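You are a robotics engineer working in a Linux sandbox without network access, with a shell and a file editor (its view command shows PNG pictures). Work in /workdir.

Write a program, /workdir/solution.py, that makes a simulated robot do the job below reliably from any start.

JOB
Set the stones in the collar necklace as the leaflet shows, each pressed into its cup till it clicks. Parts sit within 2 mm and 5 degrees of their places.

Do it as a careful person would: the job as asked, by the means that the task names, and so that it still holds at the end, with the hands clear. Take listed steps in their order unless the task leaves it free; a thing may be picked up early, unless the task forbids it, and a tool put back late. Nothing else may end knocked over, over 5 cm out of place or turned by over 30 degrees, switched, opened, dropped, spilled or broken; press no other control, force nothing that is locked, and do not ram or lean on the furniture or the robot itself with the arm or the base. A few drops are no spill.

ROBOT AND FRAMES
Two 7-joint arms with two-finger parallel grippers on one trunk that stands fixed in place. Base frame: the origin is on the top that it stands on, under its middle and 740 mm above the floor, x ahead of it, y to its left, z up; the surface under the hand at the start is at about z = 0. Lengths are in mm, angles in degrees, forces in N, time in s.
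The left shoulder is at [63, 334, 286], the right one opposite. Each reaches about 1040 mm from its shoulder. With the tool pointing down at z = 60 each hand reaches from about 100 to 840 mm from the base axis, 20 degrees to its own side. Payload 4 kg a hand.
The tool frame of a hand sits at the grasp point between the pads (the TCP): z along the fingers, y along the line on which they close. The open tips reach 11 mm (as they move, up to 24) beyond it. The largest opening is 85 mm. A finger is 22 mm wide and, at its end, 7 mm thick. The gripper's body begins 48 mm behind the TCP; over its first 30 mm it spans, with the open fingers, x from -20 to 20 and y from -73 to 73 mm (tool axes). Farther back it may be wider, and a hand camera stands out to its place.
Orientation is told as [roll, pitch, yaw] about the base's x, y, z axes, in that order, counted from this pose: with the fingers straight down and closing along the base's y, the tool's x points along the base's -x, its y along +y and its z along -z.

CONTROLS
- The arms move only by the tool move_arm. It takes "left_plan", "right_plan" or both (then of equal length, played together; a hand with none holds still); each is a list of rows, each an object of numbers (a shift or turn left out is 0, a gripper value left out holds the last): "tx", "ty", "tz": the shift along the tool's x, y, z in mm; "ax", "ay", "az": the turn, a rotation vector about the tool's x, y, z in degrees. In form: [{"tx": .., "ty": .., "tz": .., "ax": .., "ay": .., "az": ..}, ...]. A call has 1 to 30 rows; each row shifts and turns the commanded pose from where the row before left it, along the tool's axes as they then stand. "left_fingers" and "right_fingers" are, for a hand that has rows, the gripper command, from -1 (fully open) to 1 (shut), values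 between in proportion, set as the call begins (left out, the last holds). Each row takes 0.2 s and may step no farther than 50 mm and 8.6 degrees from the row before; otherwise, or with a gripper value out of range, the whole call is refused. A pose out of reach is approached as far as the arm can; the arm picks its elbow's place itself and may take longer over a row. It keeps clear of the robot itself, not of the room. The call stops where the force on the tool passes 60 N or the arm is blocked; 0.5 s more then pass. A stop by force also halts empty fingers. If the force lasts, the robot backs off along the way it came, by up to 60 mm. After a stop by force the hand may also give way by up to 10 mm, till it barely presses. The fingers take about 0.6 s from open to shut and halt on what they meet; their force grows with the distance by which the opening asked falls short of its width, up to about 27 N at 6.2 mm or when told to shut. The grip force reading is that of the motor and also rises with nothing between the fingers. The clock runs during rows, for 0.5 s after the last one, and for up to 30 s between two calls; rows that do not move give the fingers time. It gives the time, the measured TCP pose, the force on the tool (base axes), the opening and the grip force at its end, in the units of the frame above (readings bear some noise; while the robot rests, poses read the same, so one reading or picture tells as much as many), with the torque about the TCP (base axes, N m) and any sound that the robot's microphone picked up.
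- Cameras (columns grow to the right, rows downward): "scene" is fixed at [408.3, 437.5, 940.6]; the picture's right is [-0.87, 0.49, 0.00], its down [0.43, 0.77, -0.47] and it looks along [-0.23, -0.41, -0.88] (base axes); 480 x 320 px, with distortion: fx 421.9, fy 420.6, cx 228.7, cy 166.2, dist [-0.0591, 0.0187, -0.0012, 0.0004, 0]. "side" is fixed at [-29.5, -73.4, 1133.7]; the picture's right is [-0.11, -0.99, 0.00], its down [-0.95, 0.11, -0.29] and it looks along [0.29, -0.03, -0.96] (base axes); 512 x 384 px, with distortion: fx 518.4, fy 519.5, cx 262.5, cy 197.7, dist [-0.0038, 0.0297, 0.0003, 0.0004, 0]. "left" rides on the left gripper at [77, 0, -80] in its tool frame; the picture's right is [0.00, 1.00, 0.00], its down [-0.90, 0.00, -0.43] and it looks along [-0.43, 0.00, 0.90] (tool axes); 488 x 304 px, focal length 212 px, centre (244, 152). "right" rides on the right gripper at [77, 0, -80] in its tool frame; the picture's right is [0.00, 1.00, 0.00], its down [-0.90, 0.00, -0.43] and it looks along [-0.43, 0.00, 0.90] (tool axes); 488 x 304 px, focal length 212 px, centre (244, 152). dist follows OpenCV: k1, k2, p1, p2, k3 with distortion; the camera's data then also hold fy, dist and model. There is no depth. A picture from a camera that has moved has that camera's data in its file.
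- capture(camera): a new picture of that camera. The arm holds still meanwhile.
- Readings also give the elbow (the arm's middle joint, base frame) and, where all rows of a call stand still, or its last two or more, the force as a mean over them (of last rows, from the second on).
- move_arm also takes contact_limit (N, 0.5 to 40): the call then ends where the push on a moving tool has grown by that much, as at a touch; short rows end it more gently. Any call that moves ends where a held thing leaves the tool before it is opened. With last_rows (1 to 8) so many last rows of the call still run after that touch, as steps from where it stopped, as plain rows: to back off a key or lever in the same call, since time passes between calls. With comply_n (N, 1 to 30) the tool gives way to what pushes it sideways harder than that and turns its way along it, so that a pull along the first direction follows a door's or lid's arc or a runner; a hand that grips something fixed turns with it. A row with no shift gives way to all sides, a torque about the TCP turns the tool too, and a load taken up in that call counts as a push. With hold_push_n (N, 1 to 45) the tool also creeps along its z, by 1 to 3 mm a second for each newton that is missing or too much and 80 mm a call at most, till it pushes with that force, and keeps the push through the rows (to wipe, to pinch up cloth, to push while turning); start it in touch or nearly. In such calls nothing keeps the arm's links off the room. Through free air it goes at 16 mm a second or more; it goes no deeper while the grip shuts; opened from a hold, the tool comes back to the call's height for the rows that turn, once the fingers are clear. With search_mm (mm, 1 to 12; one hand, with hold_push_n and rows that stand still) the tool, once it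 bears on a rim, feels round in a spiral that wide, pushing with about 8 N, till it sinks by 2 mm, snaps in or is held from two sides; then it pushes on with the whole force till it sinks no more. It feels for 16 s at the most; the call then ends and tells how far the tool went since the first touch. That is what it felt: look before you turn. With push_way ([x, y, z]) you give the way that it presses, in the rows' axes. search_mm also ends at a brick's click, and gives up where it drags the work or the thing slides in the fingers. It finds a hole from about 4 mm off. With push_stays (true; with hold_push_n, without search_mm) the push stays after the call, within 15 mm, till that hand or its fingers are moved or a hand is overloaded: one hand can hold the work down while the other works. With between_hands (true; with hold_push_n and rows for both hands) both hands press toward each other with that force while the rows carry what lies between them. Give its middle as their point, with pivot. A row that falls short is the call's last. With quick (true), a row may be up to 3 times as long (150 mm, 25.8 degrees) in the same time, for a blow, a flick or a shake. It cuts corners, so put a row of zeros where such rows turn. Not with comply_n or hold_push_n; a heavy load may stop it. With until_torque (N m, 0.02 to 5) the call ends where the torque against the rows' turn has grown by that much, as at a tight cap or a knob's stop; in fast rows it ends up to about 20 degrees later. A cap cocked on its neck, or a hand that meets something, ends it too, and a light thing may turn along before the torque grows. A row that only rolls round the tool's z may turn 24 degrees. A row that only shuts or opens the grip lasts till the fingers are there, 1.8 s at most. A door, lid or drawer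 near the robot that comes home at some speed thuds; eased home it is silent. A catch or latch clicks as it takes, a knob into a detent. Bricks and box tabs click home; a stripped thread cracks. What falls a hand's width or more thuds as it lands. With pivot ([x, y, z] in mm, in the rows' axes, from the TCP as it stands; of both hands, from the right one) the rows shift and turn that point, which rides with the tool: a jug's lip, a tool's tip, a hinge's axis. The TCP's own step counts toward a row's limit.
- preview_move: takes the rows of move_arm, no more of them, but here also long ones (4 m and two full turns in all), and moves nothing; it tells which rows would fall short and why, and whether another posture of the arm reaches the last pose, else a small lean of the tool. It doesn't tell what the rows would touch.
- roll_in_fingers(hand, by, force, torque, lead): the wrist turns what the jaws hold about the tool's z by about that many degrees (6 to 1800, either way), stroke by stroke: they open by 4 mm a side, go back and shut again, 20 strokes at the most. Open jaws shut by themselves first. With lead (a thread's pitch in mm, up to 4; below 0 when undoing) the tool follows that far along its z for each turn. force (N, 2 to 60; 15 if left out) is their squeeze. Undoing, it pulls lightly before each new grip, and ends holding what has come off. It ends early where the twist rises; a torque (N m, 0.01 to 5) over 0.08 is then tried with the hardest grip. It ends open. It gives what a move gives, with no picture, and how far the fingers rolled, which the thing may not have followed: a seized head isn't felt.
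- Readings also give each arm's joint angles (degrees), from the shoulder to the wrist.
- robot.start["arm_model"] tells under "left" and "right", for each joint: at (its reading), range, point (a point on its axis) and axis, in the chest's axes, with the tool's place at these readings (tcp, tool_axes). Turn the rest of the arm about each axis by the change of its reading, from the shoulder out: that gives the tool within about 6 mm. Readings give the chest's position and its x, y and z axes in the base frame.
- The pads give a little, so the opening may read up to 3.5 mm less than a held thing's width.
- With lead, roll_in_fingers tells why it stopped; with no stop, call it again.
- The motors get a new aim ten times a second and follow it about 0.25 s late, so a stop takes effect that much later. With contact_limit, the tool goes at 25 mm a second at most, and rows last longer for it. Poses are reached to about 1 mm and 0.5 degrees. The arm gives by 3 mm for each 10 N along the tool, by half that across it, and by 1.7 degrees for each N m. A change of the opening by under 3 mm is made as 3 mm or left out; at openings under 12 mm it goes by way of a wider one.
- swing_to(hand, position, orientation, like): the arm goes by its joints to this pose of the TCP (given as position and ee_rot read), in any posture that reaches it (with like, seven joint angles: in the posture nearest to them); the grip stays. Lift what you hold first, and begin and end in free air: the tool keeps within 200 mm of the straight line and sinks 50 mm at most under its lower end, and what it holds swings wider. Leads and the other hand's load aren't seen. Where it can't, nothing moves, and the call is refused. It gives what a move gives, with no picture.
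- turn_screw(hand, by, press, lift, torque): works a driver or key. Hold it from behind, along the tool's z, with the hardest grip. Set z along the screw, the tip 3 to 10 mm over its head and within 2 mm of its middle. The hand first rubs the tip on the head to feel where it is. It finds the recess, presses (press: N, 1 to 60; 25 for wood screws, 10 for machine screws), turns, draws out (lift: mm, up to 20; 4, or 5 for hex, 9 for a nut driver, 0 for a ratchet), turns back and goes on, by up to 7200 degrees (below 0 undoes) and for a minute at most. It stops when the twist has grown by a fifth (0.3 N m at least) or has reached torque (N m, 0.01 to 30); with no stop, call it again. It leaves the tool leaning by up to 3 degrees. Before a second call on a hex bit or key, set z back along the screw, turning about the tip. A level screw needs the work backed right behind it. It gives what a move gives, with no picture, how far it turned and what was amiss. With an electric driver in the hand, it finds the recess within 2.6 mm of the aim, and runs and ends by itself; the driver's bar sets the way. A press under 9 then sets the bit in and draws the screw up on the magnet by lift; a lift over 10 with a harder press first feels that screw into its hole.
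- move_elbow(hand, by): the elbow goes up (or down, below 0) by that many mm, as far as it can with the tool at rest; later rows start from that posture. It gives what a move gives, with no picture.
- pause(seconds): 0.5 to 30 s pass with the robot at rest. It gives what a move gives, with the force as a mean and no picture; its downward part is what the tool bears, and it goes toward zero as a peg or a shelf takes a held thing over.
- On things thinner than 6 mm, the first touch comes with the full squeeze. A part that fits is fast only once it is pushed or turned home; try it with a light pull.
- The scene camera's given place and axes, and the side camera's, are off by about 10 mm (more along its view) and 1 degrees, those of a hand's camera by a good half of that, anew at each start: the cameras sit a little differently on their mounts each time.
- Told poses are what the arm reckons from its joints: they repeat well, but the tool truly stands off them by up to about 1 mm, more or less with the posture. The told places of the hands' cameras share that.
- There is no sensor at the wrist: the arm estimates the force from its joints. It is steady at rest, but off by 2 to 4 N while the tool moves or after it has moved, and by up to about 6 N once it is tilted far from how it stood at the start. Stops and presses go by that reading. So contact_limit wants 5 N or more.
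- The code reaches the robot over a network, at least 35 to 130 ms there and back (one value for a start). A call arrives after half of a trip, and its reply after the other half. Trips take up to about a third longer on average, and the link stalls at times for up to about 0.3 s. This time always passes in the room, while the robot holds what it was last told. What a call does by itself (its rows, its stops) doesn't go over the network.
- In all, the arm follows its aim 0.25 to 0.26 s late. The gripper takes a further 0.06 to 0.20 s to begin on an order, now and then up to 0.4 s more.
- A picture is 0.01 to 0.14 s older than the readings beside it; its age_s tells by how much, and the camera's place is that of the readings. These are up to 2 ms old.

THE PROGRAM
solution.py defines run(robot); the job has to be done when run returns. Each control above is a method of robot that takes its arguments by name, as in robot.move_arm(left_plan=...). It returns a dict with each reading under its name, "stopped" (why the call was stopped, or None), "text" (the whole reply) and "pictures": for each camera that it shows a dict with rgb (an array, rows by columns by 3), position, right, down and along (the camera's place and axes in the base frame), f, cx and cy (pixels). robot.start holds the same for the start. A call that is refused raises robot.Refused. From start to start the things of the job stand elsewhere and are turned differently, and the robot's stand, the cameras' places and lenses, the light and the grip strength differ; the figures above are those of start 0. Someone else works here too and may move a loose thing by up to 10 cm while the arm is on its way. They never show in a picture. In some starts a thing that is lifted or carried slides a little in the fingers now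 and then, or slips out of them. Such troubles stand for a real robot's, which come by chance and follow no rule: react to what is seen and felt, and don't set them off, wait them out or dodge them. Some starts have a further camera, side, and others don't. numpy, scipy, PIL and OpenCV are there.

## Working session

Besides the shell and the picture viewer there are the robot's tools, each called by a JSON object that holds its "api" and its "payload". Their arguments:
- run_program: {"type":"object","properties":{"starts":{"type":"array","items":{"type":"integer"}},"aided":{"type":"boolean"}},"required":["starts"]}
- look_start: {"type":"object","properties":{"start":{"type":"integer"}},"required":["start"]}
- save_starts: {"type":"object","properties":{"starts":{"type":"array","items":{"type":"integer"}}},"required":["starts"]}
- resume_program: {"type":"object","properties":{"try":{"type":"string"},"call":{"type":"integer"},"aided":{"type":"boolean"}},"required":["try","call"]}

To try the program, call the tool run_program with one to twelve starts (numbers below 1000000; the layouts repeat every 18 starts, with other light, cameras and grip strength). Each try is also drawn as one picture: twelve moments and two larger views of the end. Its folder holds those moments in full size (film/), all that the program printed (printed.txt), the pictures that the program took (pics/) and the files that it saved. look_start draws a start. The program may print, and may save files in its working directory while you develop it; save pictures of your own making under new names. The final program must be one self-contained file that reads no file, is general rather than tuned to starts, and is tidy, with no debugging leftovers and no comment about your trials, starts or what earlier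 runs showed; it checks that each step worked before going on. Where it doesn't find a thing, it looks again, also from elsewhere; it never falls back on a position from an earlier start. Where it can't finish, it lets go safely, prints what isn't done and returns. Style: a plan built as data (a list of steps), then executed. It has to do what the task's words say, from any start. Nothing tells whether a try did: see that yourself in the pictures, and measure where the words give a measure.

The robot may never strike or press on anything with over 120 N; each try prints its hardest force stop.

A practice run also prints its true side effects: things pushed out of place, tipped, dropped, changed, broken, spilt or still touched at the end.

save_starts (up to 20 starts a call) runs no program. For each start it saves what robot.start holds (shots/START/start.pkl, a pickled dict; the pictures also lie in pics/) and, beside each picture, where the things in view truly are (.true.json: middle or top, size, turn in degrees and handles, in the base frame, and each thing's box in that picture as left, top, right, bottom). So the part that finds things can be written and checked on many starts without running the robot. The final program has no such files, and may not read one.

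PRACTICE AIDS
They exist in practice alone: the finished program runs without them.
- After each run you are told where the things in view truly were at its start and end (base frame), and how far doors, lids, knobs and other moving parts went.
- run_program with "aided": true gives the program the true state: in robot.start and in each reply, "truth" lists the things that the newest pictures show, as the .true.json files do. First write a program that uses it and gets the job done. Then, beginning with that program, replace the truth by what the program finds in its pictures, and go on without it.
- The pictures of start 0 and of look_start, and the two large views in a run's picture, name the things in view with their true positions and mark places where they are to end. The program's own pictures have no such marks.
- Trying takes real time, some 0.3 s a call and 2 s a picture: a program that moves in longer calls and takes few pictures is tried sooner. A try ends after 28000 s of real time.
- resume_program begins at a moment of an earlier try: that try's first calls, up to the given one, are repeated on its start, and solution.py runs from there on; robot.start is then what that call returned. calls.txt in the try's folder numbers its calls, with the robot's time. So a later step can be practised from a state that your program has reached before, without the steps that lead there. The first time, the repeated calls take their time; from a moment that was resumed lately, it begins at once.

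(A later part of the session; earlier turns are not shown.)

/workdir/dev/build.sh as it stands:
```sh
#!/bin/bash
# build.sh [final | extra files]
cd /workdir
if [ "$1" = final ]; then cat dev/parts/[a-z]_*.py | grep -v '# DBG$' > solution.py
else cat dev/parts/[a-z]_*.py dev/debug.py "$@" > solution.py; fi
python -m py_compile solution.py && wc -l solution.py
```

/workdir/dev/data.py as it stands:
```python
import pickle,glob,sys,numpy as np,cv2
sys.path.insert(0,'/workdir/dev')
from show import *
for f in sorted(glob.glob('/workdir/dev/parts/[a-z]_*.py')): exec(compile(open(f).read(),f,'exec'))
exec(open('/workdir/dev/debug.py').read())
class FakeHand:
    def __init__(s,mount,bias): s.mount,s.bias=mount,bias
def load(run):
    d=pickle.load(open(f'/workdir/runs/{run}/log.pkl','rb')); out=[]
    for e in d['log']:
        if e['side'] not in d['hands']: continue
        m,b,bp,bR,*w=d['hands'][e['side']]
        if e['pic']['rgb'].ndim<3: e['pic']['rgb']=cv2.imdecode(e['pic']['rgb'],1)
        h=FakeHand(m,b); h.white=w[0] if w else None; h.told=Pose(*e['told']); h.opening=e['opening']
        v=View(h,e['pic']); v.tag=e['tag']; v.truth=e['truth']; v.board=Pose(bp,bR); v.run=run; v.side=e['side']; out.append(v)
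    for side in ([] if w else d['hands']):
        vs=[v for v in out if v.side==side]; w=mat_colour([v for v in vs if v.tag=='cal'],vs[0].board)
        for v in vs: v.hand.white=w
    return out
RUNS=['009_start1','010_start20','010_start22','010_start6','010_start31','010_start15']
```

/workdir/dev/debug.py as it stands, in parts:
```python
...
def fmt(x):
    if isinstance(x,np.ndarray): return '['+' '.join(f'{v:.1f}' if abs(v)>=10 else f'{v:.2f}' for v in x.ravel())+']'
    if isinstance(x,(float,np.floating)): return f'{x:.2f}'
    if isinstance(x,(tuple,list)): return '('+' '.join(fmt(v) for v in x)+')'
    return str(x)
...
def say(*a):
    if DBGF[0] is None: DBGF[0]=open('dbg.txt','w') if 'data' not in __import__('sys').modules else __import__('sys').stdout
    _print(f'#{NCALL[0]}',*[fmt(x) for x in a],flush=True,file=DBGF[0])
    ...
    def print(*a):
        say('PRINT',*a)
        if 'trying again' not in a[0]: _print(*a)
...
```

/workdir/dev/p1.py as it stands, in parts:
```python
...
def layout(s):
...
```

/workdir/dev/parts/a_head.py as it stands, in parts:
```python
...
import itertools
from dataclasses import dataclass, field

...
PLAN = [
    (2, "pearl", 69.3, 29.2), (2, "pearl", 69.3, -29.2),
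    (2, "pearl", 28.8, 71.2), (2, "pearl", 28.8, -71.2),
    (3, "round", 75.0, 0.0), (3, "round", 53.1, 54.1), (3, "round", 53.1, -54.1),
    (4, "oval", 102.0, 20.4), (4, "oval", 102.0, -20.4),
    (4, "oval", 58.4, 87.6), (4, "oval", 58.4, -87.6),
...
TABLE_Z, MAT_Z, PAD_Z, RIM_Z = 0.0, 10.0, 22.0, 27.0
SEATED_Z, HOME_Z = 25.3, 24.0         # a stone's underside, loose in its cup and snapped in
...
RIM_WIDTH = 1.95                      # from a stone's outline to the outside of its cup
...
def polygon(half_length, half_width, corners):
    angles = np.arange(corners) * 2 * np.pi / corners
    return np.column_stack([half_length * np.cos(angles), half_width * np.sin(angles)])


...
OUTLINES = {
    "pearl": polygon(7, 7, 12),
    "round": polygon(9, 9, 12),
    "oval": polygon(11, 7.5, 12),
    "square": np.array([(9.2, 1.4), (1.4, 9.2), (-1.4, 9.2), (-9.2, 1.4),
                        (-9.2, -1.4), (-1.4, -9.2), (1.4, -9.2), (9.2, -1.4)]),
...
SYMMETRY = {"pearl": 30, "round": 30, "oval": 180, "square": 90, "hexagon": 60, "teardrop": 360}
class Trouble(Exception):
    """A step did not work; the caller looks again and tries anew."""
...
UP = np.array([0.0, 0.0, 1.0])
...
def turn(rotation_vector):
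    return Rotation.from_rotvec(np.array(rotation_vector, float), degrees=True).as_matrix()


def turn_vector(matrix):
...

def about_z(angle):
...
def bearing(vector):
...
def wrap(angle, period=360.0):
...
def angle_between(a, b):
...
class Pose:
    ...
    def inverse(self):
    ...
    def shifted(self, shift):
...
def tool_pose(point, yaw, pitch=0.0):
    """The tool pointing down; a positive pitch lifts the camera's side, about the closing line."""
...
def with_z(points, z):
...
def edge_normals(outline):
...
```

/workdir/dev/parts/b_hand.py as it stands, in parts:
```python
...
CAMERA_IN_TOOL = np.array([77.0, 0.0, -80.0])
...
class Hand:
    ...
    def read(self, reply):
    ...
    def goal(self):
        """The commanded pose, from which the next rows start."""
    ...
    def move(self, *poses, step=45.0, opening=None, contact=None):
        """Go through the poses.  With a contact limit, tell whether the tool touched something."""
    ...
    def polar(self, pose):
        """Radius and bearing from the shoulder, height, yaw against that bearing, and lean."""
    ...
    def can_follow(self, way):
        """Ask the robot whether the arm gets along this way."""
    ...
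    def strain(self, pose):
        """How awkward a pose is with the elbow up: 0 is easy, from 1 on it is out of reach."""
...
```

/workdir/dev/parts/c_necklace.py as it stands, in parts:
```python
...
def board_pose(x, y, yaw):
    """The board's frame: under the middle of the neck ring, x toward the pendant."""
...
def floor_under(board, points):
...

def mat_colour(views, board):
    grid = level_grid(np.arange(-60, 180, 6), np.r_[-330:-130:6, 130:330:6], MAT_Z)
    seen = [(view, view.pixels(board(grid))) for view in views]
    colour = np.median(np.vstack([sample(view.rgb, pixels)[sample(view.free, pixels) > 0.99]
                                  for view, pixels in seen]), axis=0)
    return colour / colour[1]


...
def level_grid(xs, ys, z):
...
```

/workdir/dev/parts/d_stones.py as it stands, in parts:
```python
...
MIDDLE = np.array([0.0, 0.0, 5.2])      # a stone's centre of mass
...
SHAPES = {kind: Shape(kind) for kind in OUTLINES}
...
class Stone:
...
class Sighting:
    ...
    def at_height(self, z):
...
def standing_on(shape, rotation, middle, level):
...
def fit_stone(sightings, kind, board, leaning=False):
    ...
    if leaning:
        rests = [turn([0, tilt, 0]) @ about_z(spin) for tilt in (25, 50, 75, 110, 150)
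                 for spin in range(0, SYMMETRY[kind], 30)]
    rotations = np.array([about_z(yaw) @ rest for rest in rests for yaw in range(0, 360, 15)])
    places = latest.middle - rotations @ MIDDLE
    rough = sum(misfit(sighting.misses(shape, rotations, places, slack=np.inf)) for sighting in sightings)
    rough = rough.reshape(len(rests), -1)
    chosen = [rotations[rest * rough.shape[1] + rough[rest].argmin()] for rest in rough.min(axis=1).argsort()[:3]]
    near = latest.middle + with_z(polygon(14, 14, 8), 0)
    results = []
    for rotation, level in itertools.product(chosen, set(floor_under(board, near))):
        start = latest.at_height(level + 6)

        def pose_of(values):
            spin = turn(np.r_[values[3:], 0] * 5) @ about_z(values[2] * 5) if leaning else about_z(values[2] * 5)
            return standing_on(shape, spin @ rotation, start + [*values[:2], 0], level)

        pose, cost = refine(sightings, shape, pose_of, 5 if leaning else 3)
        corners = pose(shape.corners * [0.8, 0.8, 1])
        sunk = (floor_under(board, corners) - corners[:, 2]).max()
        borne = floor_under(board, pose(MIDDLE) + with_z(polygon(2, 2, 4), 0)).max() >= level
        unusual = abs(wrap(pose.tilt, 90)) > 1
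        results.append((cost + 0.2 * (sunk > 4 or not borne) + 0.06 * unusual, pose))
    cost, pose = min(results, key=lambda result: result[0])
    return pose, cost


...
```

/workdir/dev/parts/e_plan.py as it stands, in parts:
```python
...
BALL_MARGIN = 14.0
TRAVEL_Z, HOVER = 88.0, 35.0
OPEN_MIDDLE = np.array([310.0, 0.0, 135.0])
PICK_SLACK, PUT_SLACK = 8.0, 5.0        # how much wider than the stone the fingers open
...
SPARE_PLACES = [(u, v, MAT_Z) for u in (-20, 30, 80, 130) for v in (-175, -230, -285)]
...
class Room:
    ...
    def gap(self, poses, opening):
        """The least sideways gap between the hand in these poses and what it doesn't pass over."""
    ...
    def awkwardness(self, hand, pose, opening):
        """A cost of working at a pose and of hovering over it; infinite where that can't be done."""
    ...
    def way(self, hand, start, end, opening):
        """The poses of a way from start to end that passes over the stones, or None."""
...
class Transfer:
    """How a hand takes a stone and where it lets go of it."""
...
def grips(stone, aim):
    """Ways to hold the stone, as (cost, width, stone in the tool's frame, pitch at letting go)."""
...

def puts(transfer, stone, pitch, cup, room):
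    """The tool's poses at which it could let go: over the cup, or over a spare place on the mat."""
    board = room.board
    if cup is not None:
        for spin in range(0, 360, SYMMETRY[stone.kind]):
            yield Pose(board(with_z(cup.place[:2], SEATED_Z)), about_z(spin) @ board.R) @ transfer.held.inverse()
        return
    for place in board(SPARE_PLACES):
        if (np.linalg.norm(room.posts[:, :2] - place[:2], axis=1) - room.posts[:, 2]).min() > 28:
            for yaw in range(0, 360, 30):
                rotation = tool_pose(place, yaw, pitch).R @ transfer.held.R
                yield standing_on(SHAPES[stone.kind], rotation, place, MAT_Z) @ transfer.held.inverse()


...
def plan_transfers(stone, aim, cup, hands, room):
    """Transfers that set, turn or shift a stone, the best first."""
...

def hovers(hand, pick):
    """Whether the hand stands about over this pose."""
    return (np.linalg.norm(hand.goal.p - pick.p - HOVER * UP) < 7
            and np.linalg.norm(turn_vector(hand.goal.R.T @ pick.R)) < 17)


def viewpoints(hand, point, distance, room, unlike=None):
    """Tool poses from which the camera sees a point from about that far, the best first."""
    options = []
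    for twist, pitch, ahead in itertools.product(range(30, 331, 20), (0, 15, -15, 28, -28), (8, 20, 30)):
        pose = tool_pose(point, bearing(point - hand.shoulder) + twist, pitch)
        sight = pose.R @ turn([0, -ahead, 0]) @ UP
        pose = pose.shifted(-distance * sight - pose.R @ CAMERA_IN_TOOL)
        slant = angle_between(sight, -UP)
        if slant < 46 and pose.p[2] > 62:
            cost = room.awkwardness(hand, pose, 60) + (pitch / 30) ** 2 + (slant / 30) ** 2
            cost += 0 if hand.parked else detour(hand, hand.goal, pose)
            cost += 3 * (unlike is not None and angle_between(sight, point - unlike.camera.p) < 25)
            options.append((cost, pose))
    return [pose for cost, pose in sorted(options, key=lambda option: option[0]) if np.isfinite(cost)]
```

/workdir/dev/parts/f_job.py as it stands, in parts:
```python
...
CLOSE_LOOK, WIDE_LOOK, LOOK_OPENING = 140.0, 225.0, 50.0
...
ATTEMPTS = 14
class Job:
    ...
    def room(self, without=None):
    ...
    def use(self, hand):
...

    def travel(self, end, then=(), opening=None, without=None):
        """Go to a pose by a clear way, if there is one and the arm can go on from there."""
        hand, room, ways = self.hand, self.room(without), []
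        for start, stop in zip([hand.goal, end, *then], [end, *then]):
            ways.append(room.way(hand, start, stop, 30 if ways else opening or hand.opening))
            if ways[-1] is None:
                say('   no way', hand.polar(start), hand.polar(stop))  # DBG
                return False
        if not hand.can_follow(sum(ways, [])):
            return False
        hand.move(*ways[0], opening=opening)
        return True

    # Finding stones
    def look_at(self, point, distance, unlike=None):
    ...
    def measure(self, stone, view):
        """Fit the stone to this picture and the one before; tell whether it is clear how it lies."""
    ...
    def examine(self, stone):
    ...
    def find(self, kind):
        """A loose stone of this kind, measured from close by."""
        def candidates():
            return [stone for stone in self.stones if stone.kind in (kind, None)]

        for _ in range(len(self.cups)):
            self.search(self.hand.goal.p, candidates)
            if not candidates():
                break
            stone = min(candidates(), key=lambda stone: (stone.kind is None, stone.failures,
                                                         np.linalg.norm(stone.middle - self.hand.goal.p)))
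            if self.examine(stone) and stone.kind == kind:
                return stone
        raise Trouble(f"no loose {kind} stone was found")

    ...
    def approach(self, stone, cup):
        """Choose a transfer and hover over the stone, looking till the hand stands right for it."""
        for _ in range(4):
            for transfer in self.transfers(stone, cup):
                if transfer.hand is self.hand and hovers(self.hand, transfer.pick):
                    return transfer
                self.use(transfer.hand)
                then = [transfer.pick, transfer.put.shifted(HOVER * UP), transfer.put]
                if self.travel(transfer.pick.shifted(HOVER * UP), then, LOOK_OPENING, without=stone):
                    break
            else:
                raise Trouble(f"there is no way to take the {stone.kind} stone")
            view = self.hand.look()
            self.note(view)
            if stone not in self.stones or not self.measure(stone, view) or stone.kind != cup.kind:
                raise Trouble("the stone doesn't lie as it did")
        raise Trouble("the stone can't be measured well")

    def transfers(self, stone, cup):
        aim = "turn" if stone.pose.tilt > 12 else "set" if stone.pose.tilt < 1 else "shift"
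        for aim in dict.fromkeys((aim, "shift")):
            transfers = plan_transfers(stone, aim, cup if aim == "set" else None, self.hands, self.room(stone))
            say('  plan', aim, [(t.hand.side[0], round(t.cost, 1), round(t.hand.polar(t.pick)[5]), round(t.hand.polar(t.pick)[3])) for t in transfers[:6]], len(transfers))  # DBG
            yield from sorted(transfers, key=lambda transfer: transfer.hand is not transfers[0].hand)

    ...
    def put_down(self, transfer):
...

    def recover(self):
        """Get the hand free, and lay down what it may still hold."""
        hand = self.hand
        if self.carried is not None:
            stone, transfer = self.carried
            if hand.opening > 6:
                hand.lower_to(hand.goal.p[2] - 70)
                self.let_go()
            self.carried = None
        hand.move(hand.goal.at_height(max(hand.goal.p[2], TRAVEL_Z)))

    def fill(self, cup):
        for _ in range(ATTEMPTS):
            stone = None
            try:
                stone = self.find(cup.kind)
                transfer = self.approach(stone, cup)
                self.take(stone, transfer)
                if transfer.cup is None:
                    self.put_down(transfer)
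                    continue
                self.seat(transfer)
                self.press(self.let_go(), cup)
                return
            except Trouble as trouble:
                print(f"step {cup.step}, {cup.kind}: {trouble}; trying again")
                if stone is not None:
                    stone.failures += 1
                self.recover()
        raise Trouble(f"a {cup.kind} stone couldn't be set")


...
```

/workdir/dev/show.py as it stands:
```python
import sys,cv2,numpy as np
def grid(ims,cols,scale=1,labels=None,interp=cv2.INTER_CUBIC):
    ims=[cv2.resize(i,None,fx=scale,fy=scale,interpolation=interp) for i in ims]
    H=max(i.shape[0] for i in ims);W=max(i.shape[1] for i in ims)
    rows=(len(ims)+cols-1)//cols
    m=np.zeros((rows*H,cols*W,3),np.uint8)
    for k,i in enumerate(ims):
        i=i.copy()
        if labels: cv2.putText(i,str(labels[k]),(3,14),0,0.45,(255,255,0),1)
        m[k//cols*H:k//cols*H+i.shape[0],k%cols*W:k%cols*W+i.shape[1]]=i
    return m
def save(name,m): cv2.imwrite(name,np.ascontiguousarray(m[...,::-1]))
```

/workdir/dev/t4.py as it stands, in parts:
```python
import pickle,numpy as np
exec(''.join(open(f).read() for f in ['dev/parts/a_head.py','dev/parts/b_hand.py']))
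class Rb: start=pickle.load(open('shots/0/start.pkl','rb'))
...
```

```bash
cd /workdir/dev; cat > p2.py <<'E'
from p1 import *
job=Job(Rb); job.board=board_pose(351.5,-118,180); job.stones=layout(5); room=job.room()
h=job.hands[0]; point=np.array([47,-245,5.])
for twist in (140,180,220):
  for pitch in (0,-15,-28,15,28):
    for ahead in (-4,8,20,30):
        pose = tool_pose(point, bearing(point - h.shoulder) + twist, pitch)
        sight = pose.R @ turn([0, -ahead, 0]) @ UP
        pose = pose.shifted(-140 * sight - pose.R @ CAMERA_IN_TOOL)
        print(twist,pitch,ahead,fmt(pose.p),fmt(pose(CAMERA_IN_TOOL)),round(angle_between(sight,-UP)),round(h.strain(pose),2),round(room.gap([pose],60)))
E
python p2.py | sed -n 21,40p
```

```text
180 0 -4 [49.0 -158.3 64.7] [47.2 -235.2 144.7] 4 0.0 6
180 0 8 [48.3 -187.5 63.6] [46.6 -264.5 143.6] 8 0.0 -23
180 0 20 [47.7 -215.9 56.6] [45.9 -292.9 136.6] 20 0.0 -50
180 0 30 [47.2 -238.0 46.2] [45.4 -315.0 126.2] 30 0.0 -69
180 -15 -4 [48.6 -176.6 85.1] [46.4 -271.7 142.4] 11 0.0 -38
180 -15 8 [47.9 -204.6 76.5] [45.8 -299.7 133.9] 23 0.0 -65
180 -15 20 [47.3 -230.2 62.3] [45.2 -325.3 119.7] 35 0.0 -88
180 -15 30 [46.9 -248.9 46.6] [44.7 -344.0 104.0] 45 0.0 -97
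180 -28 -4 [48.1 -196.4 98.4] [45.7 -301.9 132.9] 24 0.21 -93
180 -28 8 [47.5 -221.8 83.8] [45.1 -327.3 118.3] 36 0.5 -93
180 -28 20 [47.0 -243.5 64.2] [44.6 -349.0 98.7] 48 0.91 -95
180 -28 30 [46.7 -258.2 44.7] [44.3 -363.7 79.2] 58 2.0 -90
180 15 -4 [49.3 -145.8 40.2] [48.0 -199.4 137.4] 19 0.75 -25
180 15 8 [48.6 -174.3 46.8] [47.4 -227.9 144.0] 7 0.5 -1
180 15 20 [47.9 -203.5 47.3] [46.7 -257.2 144.5] 5 0.29 -13
180 15 30 [47.4 -227.6 43.0] [46.2 -281.2 140.2] 15 0.16 -37
180 28 -4 [49.4 -140.4 16.9] [48.7 -170.8 123.7] 32 2.5 -55
180 28 8 [48.8 -166.7 29.8] [48.1 -197.1 136.6] 20 2.5 -52
180 28 20 [48.1 -195.1 36.9] [47.4 -225.5 143.6] 8 2.5 -37
180 28 30 [47.6 -219.5 38.1] [46.9 -249.9 144.9] 2 2.5 -18
```

```bash
cd /workdir/dev; python - <<'E'
def sub(f,a,b,n=1):
    s=open(f).read(); assert s.count(a)>=1,(f,a); open(f,'w').write(s.replace(a,b) if n==0 else s.replace(a,b,n))
f='parts/e_plan.py'
sub(f,'''(0, 15, -15, 28, -28), (8, 20, 30)):''','''(0, 15, -15, 28, -28), (0, 9, 20, 30)):''')
sub(f,'''        slant = angle_between(sight, -UP)
        if slant < 46 and pose.p[2] > 62:
            cost = room.awkwardness(hand, pose, 60) + (pitch / 30) ** 2 + (slant / 30) ** 2
''','''        slant = angle_between(sight, -UP)
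        if slant < 46:
            farther = max(0.0, (pose.p[2] - LOOK_Z) / sight[2])
            pose = pose.shifted(-farther * sight)
            cost = room.awkwardness(hand, pose, 60) + (pitch / 30) ** 2 + (slant / 30) ** 2
            cost += farther / 25 + 0.3 * (ahead == 0)
''')
sub(f,'TRAVEL_Z, HOVER = 88.0, 35.0','TRAVEL_Z, LOOK_Z, HOVER = 88.0, 66.0, 35.0')
E
cat > p1.py <<'E'
from data import *
import json,time
class Rb: start=pickle.load(open('../shots/0/start.pkl','rb'))
def layout(s):
    T={}
    for f in glob.glob(f'../shots/{s}/pics/*.true.json')+glob.glob(f'../shots/{s+18}/pics/*.true.json'):
        for t in json.load(open(f))['things']:
            if 'stone' in t['name']: T[tuple(t['centre'])]=t
    out=[]
    for c,t in T.items():
        k=t['name'].split()[0]; R=about_z(t['yaw']-90)@turn([0,t['tilt'],0]); c=np.array(c,float)
        p=standing_on(SHAPES[k],R,c,10 if c[2]>13 else 0); out.append(Stone(k,p(MIDDLE),p))
    if s==15 and not any(x.middle[0]<30 for x in out):
        p=Pose(np.array([13,-241,0.]),about_z(10)); out.append(Stone('round',p(MIDDLE),p))
    return out
def feasible(room,t):
    h=t.hand; start=tool_pose([300,0,90],bearing([300,0,0]-h.shoulder)+180)
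    W=[room.way(h,a,b,o) for a,b,o in ((start,t.pick.shifted(HOVER*UP),LOOK_OPENING),(t.pick.shifted(HOVER*UP),t.pick,30),(t.pick,t.put.shifted(HOVER*UP),30),(t.put.shifted(HOVER*UP),t.put,30),(t.put.shifted(18*UP),start,50))]
    return ''.join('.' if w else 'X' for w in W)
if __name__=='__main__':
  for s in map(int,sys.argv[1:]):
    job=Job(Rb); job.board=board_pose(351.5 if s in(0,5,12,15) else 401.5,-118,180); job.stones=layout(s)
    for h in job.hands: h.parked=True
    line=[]
    for cup in job.cups:
        st=[x for x in job.stones if x.kind==cup.kind]
        if not st: continue
        st=st[0]; t0=time.time()
        for aim in (['turn'] if st.pose.tilt>12 else ['set'])+['shift']:
            T=plan_transfers(st,aim,cup if aim=='set' else None,job.hands,job.room(st))
            if T: break
        t=T[0] if T else None
        w=[feasible(job.room(st),t) for t in T[:1]]
        if w!=['.....']: w=[feasible(job.room(st),t) for t in T[:6]]
        vp=[len(viewpoints(h,st.middle,140,job.room())) for h in job.hands]
        if not t or aim!='set' or t.cost>6 or len(w)!=1 or len(T)<4 or sum(vp)<10:
            print(s,st.kind,st.middle.round(),round(st.pose.tilt),aim,len(T),t and (t.hand.side,round(t.cost,1),round(t.hand.polar(t.pick)[5]),round(t.hand.polar(t.put)[5]),fmt(t.held.p),round(t.width,1)),*w,vp)
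        line.append(f"{t.hand.side[0]}{round(t.hand.polar(t.pick)[5])}" if t else '--')
        job.stones.remove(st); cup.filled=True
    print(s,' '.join(line))
E
(python p1.py 0 1 2 3 4 5 6 7 8 > o1.txt & python p1.py 9 10 11 12 13 14 15 16 17 > o2.txt; wait; cat o1.txt o2.txt) | sed 's/np.float64//g'
```

```text
0 oval [ 237. -377.   15.] 0 set 9 ('left', (5.4), 10, 10, '[-8.13 -0.00 27.1]', 14.8) ...X. ..... ..... ...X. ...X. ..... [79, 28]
0 oval [ 237. -429.   15.] 0 set 6 ('right', (6.1), -10, -10, '[8.13 0.00 27.1]', 14.8) ..... [39, 44]
0 r-10 r0 r0 r-10 l0 l0 l20 r0 l10 r-10 l0 r-10 r0 l0 r0
1 oval [226. 254.   7.] 180 turn 14 ('left', (6.7), -25, 65, '[-5.04 -0.00 19.4]', 20.5) ..X.X .X... .X... ..X.X ..... .X... [28, 204]
1 r0 r0 r0 r0 l-10 l0 r-20 l-25 r-10 r-10 l20 r0 r0 l0 r0
2 square [179. 122.   7.] 180 turn 6 ('left', (5.5), -20, 70, '[-6.25 -0.00 18.8]', 15.0) ..X.X ..... ..X.X ..... ..... ..... [106, 226]
2 r0 r0 r0 r0 l0 l-10 r-20 r0 r-10 r-10 l20 l-20 r0 l0 r0
3 r0 r0 l0 r0 l0 l0 r-20 r0 r-10 r-10 l20 r0 r0 l0 r0
4 pearl [190.  89.   7.] 90 turn 7 ('right', (6.6), 47, -15, '[-2.51 -0.00 25.3]', 14.0) ..... [140, 223]
4 l0 r47 r0 r0 l-10 l-10 r-20 l0 r-10 r-10 l20 r0 r0 l0 l0
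5 round [  47. -245.    5.] 0 set 3 ('left', (6.1), -20, -20, '[8.75 -0.00 27.5]', 17.4) X.X.. ..... ..... [41, 0]
5 oval [ 237. -377.   15.] 0 set 9 ('left', (5.4), 10, 10, '[-8.13 -0.00 27.1]', 14.8) ...X. ..... ..... ...X. ...X. ..... [79, 28]
5 oval [ 237. -429.   15.] 0 set 6 ('right', (6.1), -10, -10, '[8.13 0.00 27.1]', 14.8) ..... [39, 44]
5 r0 r0 r0 r0 l-20 l-10 l20 r-20 l10 r-10 l0 r-10 r0 l0 l0
6 hexagon [196. 226.  11.] 50 turn 14 ('right', (2.9), 30, -5, '[-2.25 0.00 23.2]', 18.2) ..... [20, 216]
6 r0 r0 r0 r0 l-10 l-10 r-20 r0 r-10 r-10 l20 r-10 r0 l0 r30
7 r0 r0 r0 r0 l0 l0 r-20 r0 r-10 r-10 l20 r0 r0 l0 r0
8 pearl [196. 271.   7.] 90 shift 1 ('right', (3.4), 0, 0, '[11.2 0.00 19.4]', 14.0) .X... [14, 178]
8 round [  88. -247.    5.] 0 set 2 ('left', (6.0), -20, -20, '[8.75 0.00 27.5]', 17.4) ..... [42, 0]
8 r0 r0 r0 r0 l0 l-20 r-20 r0 r-10 r-10 l20 l0 r0 l0 r0
9 round [ 126. -289.    5.] 0 set 2 ('left', (6.0), -20, -20, '[8.75 -0.00 27.5]', 17.4) ..... [32, 0]
9 r0 r0 r0 r0 l-20 l0 r-20 r0 r-10 r-10 l20 r0 r0 l0 r0
10 pearl [169.  72.   7.] 90 turn 6 ('right', (5.7), -5, 57, '[-11.1 0.00 20.2]', 14.0) ..... [131, 202]
10 round [  81. -256.    5.] 0 set 2 ('left', (7.1), -20, -20, '[8.75 0.00 27.5]', 17.4) ..... [32, 0]
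10 r0 r0 r0 r-5 l-20 l-10 r-20 r0 r-10 r-10 l20 r0 r0 l0 r0
11 r0 l0 r0 r0 l0 l-10 r-20 r0 r-10 r-10 l20 r0 r0 l0 r0
12 oval [ 237. -377.   15.] 0 set 9 ('left', (5.4), 10, 10, '[-8.13 -0.00 27.1]', 14.8) ...X. ..... ..... ...X. ...X. ..... [79, 28]
12 oval [ 237. -429.   15.] 0 set 6 ('right', (6.1), -10, -10, '[8.13 0.00 27.1]', 14.8) ..... [39, 44]
12 r0 r0 r0 r-10 l0 l0 l20 l0 l10 r-10 l0 r-10 r0 l0 r-10
13 round [ 179. -322.    7.] 180 turn 16 ('left', (5.8), 60, -30, '[-0.34 -0.00 21.2]', 17.4) ..... [94, 2]
13 r0 r0 r0 r0 l60 l-10 r-20 r0 r-10 r-10 l20 r0 r0 l0 r0
14 pearl [189.  30.   7.] 90 turn 2 ('right', (6.5), 0, 62, '[-11.2 -0.00 19.4]', 14.0) ..... [176, 196]
14 r0 r0 r0 r0 l0 l0 r-20 r0 r-10 r-10 l20 r0 r0 l0 r0
15 pearl [130.  92.   7.] 180 turn 4 ('left', (5.7), 70, -20, '[-0.07 0.00 22.0]', 13.5) X.X.. ..... ..... ..... [89, 195]
15 pearl [191. 264.   7.] 90 turn 4 ('right', (5.5), -15, 47, '[-8.53 0.00 23.3]', 14.0) ..... [14, 183]
15 oval [ 237. -377.   15.] 0 set 9 ('left', (5.4), 10, 10, '[-8.13 -0.00 27.1]', 14.8) ...X. ..... ..... ...X. ...X. ..... [79, 28]
15 oval [ 237. -429.   15.] 0 set 6 ('right', (6.1), -10, -10, '[8.13 0.00 27.1]', 14.8) ..... [39, 44]
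15 l70 r0 r-15 r0 l-10 l-10 l20 r0 l10 r-10 l0 l0 r0 l0 r0
16 r0 r0 r0 r0 l-10 l0 r-20 r0 r-10 r-10 l20 r0 r0 l0 l0
17 r0 r0 r0 r0 l-10 l-10 r-20 r0 r-10 r-10 l20 r0 r0 l0 r0/workdir/dev/parts/e_plan.py:73: RuntimeWarning: divide by zero encountered in scalar divide
  return pose.shifted(offset * min(1.0, 120 / np.linalg.norm(offset))).at_height(OPEN_MIDDLE[2])
/workdir/dev/parts/e_plan.py:73: RuntimeWarning: divide by zero encountered in scalar divide
  return pose.shifted(offset * min(1.0, 120 / np.linalg.norm(offset))).at_height(OPEN_MIDDLE[2])
```

```bash
cd /workdir/dev; python - <<'E'
def sub(f,a,b,n=1):
    s=open(f).read(); assert s.count(a)>=1,(f,a); open(f,'w').write(s.replace(a,b) if n==0 else s.replace(a,b,n))
f='parts/c_necklace.py'
sub(f,'''def mat_colour(''','''def height_under(board, points):
    """The height of what a stone would lie on, the necklace's cups included."""
    heights, local = floor_under(board, points), board.local(points)[..., None, :2]
    for _, kind, u, v in PLAN:
        beyond = ((local - OUTLINES[kind] - (u, v)) * edge_normals(OUTLINES[kind])).sum(axis=-1).max(axis=-1)
        heights = np.select([beyond < 0.6, beyond < RIM_WIDTH], [SEATED_Z, RIM_Z], heights)
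    return heights


def mat_colour(''')
f='parts/d_stones.py'
sub(f,'''    near = latest.middle + with_z(polygon(14, 14, 8), 0)
    results = []
    for rotation, level in itertools.product(chosen, set(floor_under(board, near))):''','''    near = latest.middle + level_grid(np.arange(-13, 14), np.arange(-13, 14), 0).reshape(-1, 3)
    results = []
    for rotation, level in itertools.product(chosen, set(height_under(board, near))):''')
sub(f,'''        sunk = (floor_under(board, corners) - corners[:, 2]).max()
        borne = floor_under(board, pose(MIDDLE) + with_z(polygon(2, 2, 4), 0)).max() >= level
        unusual = abs(wrap(pose.tilt, 90)) > 1
        results.append((cost + 0.2 * (sunk > 4 or not borne) + 0.06 * unusual, pose))''','''        sunk = (height_under(board, corners) - corners[:, 2]).max() > (4 if level < SEATED_Z else 1)
        base = pose(MIDDLE) + with_z(polygon(2, 2, 4), 0) if level < RIM_Z else corners
        borne = height_under(board, base).max() >= level
        unusual = abs(wrap(pose.tilt, 90)) > 1 or level == RIM_Z
        results.append((cost + 0.2 * (sunk or not borne) + 0.06 * unusual, pose))''')
f='parts/e_plan.py'
sub(f,'min(1.0, 120 / np.linalg.norm(offset))','120 / max(120, np.linalg.norm(offset))')
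s=open(f).read()
a=s.index('def puts('); b=s.index('def hovers')
s=s[:a]+'''def puts(transfer, kind, pitch, cup, room):
    """The tool's poses at which it could let go: over the cup, or over a spare place on the mat."""
    board = room.board
    if cup is not None:
        for spin in range(0, 360, SYMMETRY[kind]):
            yield Pose(board(with_z(cup.place[:2], SEATED_Z)), about_z(spin) @ board.R) @ transfer.held.inverse()
        return
    for place in board(SPARE_PLACES):
        if (np.linalg.norm(room.posts[:, :2] - place[:2], axis=1) - room.posts[:, 2]).min() > 28:
            for yaw in range(0, 360, 30):
                rotation = tool_pose(place, yaw, pitch).R @ transfer.held.R
                yield standing_on(SHAPES[kind], rotation, place, MAT_Z) @ transfer.held.inverse()


def detour(hand, start, end):
    change = hand.polar(end) - hand.polar(start)
    return abs(change[3]) / 250 + np.linalg.norm(end.p - start.p) / 600


def completed(transfer, kind, pitch, cup, room):
    """The transfer with its best place of letting go; at an infinite cost if there is none."""
    hand = transfer.hand
    options = [(room.awkwardness(hand, put, transfer.width + PUT_SLACK) + detour(hand, transfer.pick, put), put)
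               for put in puts(transfer, kind, pitch, cup, room)]
    cost, put = min(options, key=lambda option: option[0], default=(np.inf, None))
    return replace(transfer, cost=transfer.cost + cost, put=put, cup=cup)


def plan_transfers(stone, aim, cup, hands, room):
    """Transfers that set, turn or shift a stone, the best first."""
    holds, transfers = list(grips(stone, aim)), []
    for hand in hands:
        picks = []
        for cost, width, held, pitch in holds:
            pick = stone.pose @ held.inverse()
            cost += room.awkwardness(hand, pick, width + PICK_SLACK)
            if np.isfinite(cost):
                cost += 1.5 if hand.parked else detour(hand, hand.goal, pick) + 0.5 * (not hovers(hand, pick))
                picks.append((Transfer(cost, hand, width, held, pick), pitch))
        taken = []
        for transfer, pitch in sorted(picks, key=lambda pick: pick[0].cost):
            apart = [abs(turn_vector(other.pick.R.T @ transfer.pick.R)).max() for other in taken]
            if len(taken) < 10 and min(apart, default=90) > 4:
                transfer = completed(transfer, stone.kind, pitch, cup, room)
                if np.isfinite(transfer.cost):
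                    taken.append(transfer)
        transfers += taken
    return sorted(transfers, key=lambda transfer: transfer.cost)


'''+s[b:]
open(f,'w').write(s)
sub('parts/a_head.py','import dataclass, field','import dataclass, field, replace')

f='parts/f_job.py'
sub(f,'''    def travel(self, end, then=(), opening=None, without=None):
        """Go to a pose by a clear way, if there is one and the arm can go on from there."""
        hand, room, ways = self.hand, self.room(without), []
        for start, stop in zip([hand.goal, end, *then], [end, *then]):
            ways.append(room.way(hand, start, stop, 30 if ways else opening or hand.opening))
            if ways[-1] is None:
                say('   no way', hand.polar(start), hand.polar(stop))  # DBG
                return False
        if not hand.can_follow(sum(ways, [])):
            return False
        hand.move(*ways[0], opening=opening)
        return True
''','''    def travel(self, end, opening=None, then=(), without=None):
        """Go to a pose by a clear way, if there is one and the arm can go on along another."""
        hand = self.hand
        way = self.room(without).way(hand, hand.goal, end, opening or hand.opening)
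        say('   no way', hand.polar(hand.goal), hand.polar(end)) if way is None else 0  # DBG
        if way is None or not hand.can_follow([*way, *then]):
            return False
        hand.move(*way, opening=opening)
        return True
''')
sub(f,'''                self.use(transfer.hand)
                then = [transfer.pick, transfer.put.shifted(HOVER * UP), transfer.put]
                if self.travel(transfer.pick.shifted(HOVER * UP), then, LOOK_OPENING, without=stone):
                    break
''','''                pick, put = transfer.pick, transfer.put
                onward = self.room(stone).way(transfer.hand, pick, put.shifted(HOVER * UP), transfer.width)
                if onward is not None:
                    self.use(transfer.hand)
                    if self.travel(pick.shifted(HOVER * UP), LOOK_OPENING, [pick, *onward, put], without=stone):
                        break
''')
sub(f,'''                if transfer.hand is self.hand and hovers(self.hand, transfer.pick):
                    return transfer
                pick, put = transfer.pick, transfer.put
                onward = self.room(stone).way(transfer.hand, pick, put.shifted(HOVER * UP), transfer.width)
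                if onward is not None:
                    self.use(transfer.hand)
                    if self.travel(pick.shifted(HOVER * UP), LOOK_OPENING, [pick, *onward, put], without=stone):
                        break
''','''                pick, put = transfer.pick, transfer.put
                onward = self.room(stone).way(transfer.hand, pick, put.shifted(HOVER * UP), transfer.width)
                if onward is None:
                    continue
                if transfer.hand is self.hand and hovers(self.hand, pick):
                    return transfer
                self.use(transfer.hand)
                if self.travel(pick.shifted(HOVER * UP), LOOK_OPENING, [pick, *onward, put], without=stone):
                    break
''')
sub(f,'''            if stone not in self.stones or not self.measure(stone, view) or stone.kind != cup.kind:''','''            if stone not in self.stones or not self.measure(stone, view):''')
sub(f,'''        aim = "turn" if stone.pose.tilt > 12 else "set" if stone.pose.tilt < 1 else "shift"
''','''        aim = "turn" if stone.pose.tilt > 12 else "set" if stone.pose.tilt < 1 and stone.kind == cup.kind else "shift"
''')
sub(f,'''        """A loose stone of this kind, measured from close by."""
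        def candidates():
            return [stone for stone in self.stones if stone.kind in (kind, None)]
''','''        """A loose stone of this kind, or one that lies in the way on the pad, measured from close by."""
        def candidates():
            strays = [stone for stone in self.stones if stone.middle[2] > PAD_Z and stone.failures < 3]
            return strays or [stone for stone in self.stones if stone.kind in (kind, None)]
''')
sub(f,'''            if self.examine(stone) and stone.kind == kind:''','''            if self.examine(stone) and stone in candidates():''')
s=open(f).read()
a=s.index('    def recover'); b=s.index('    def fill')
s=s[:a]+'''    def recover(self):
        """Lay down what the hand may still hold, or look for what it has lost."""
        hand = self.hand
        hand.move(hand.goal.at_height(max(hand.goal.p[2], TRAVEL_Z)), step=20)
        if self.carried is None:
            return
        stone, transfer = self.carried
        if hand.opening < 6:
            self.carried = None
            self.look_at(with_z(hand.goal.p[:2], PAD_Z), WIDE_LOOK)
            return
        pitch = hand.polar(transfer.pick)[5]
        transfer = completed(replace(transfer, cost=0, pick=hand.goal), stone.kind, pitch, None, self.room())
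        if transfer.put is None:
            raise Trouble("there is no place to lay the stone down")
        self.put_down(transfer)

'''+s[b:]
s=s.replace('''            stone = None
            try:
                stone = self.find(cup.kind)''','''            stone = None
            try:
                if troubled:
                    self.recover()
                    troubled = False
                stone = self.find(cup.kind)''').replace('''        for _ in range(ATTEMPTS):
''','''        troubled = False
        for _ in range(ATTEMPTS):
''').replace('''                    stone.failures += 1
                self.recover()
''','''                    stone.failures += 1
                troubled = True
''')
open(f,'w').write(s)
E
cd ..; dev/build.sh
```

```text
1576 solution.py
```

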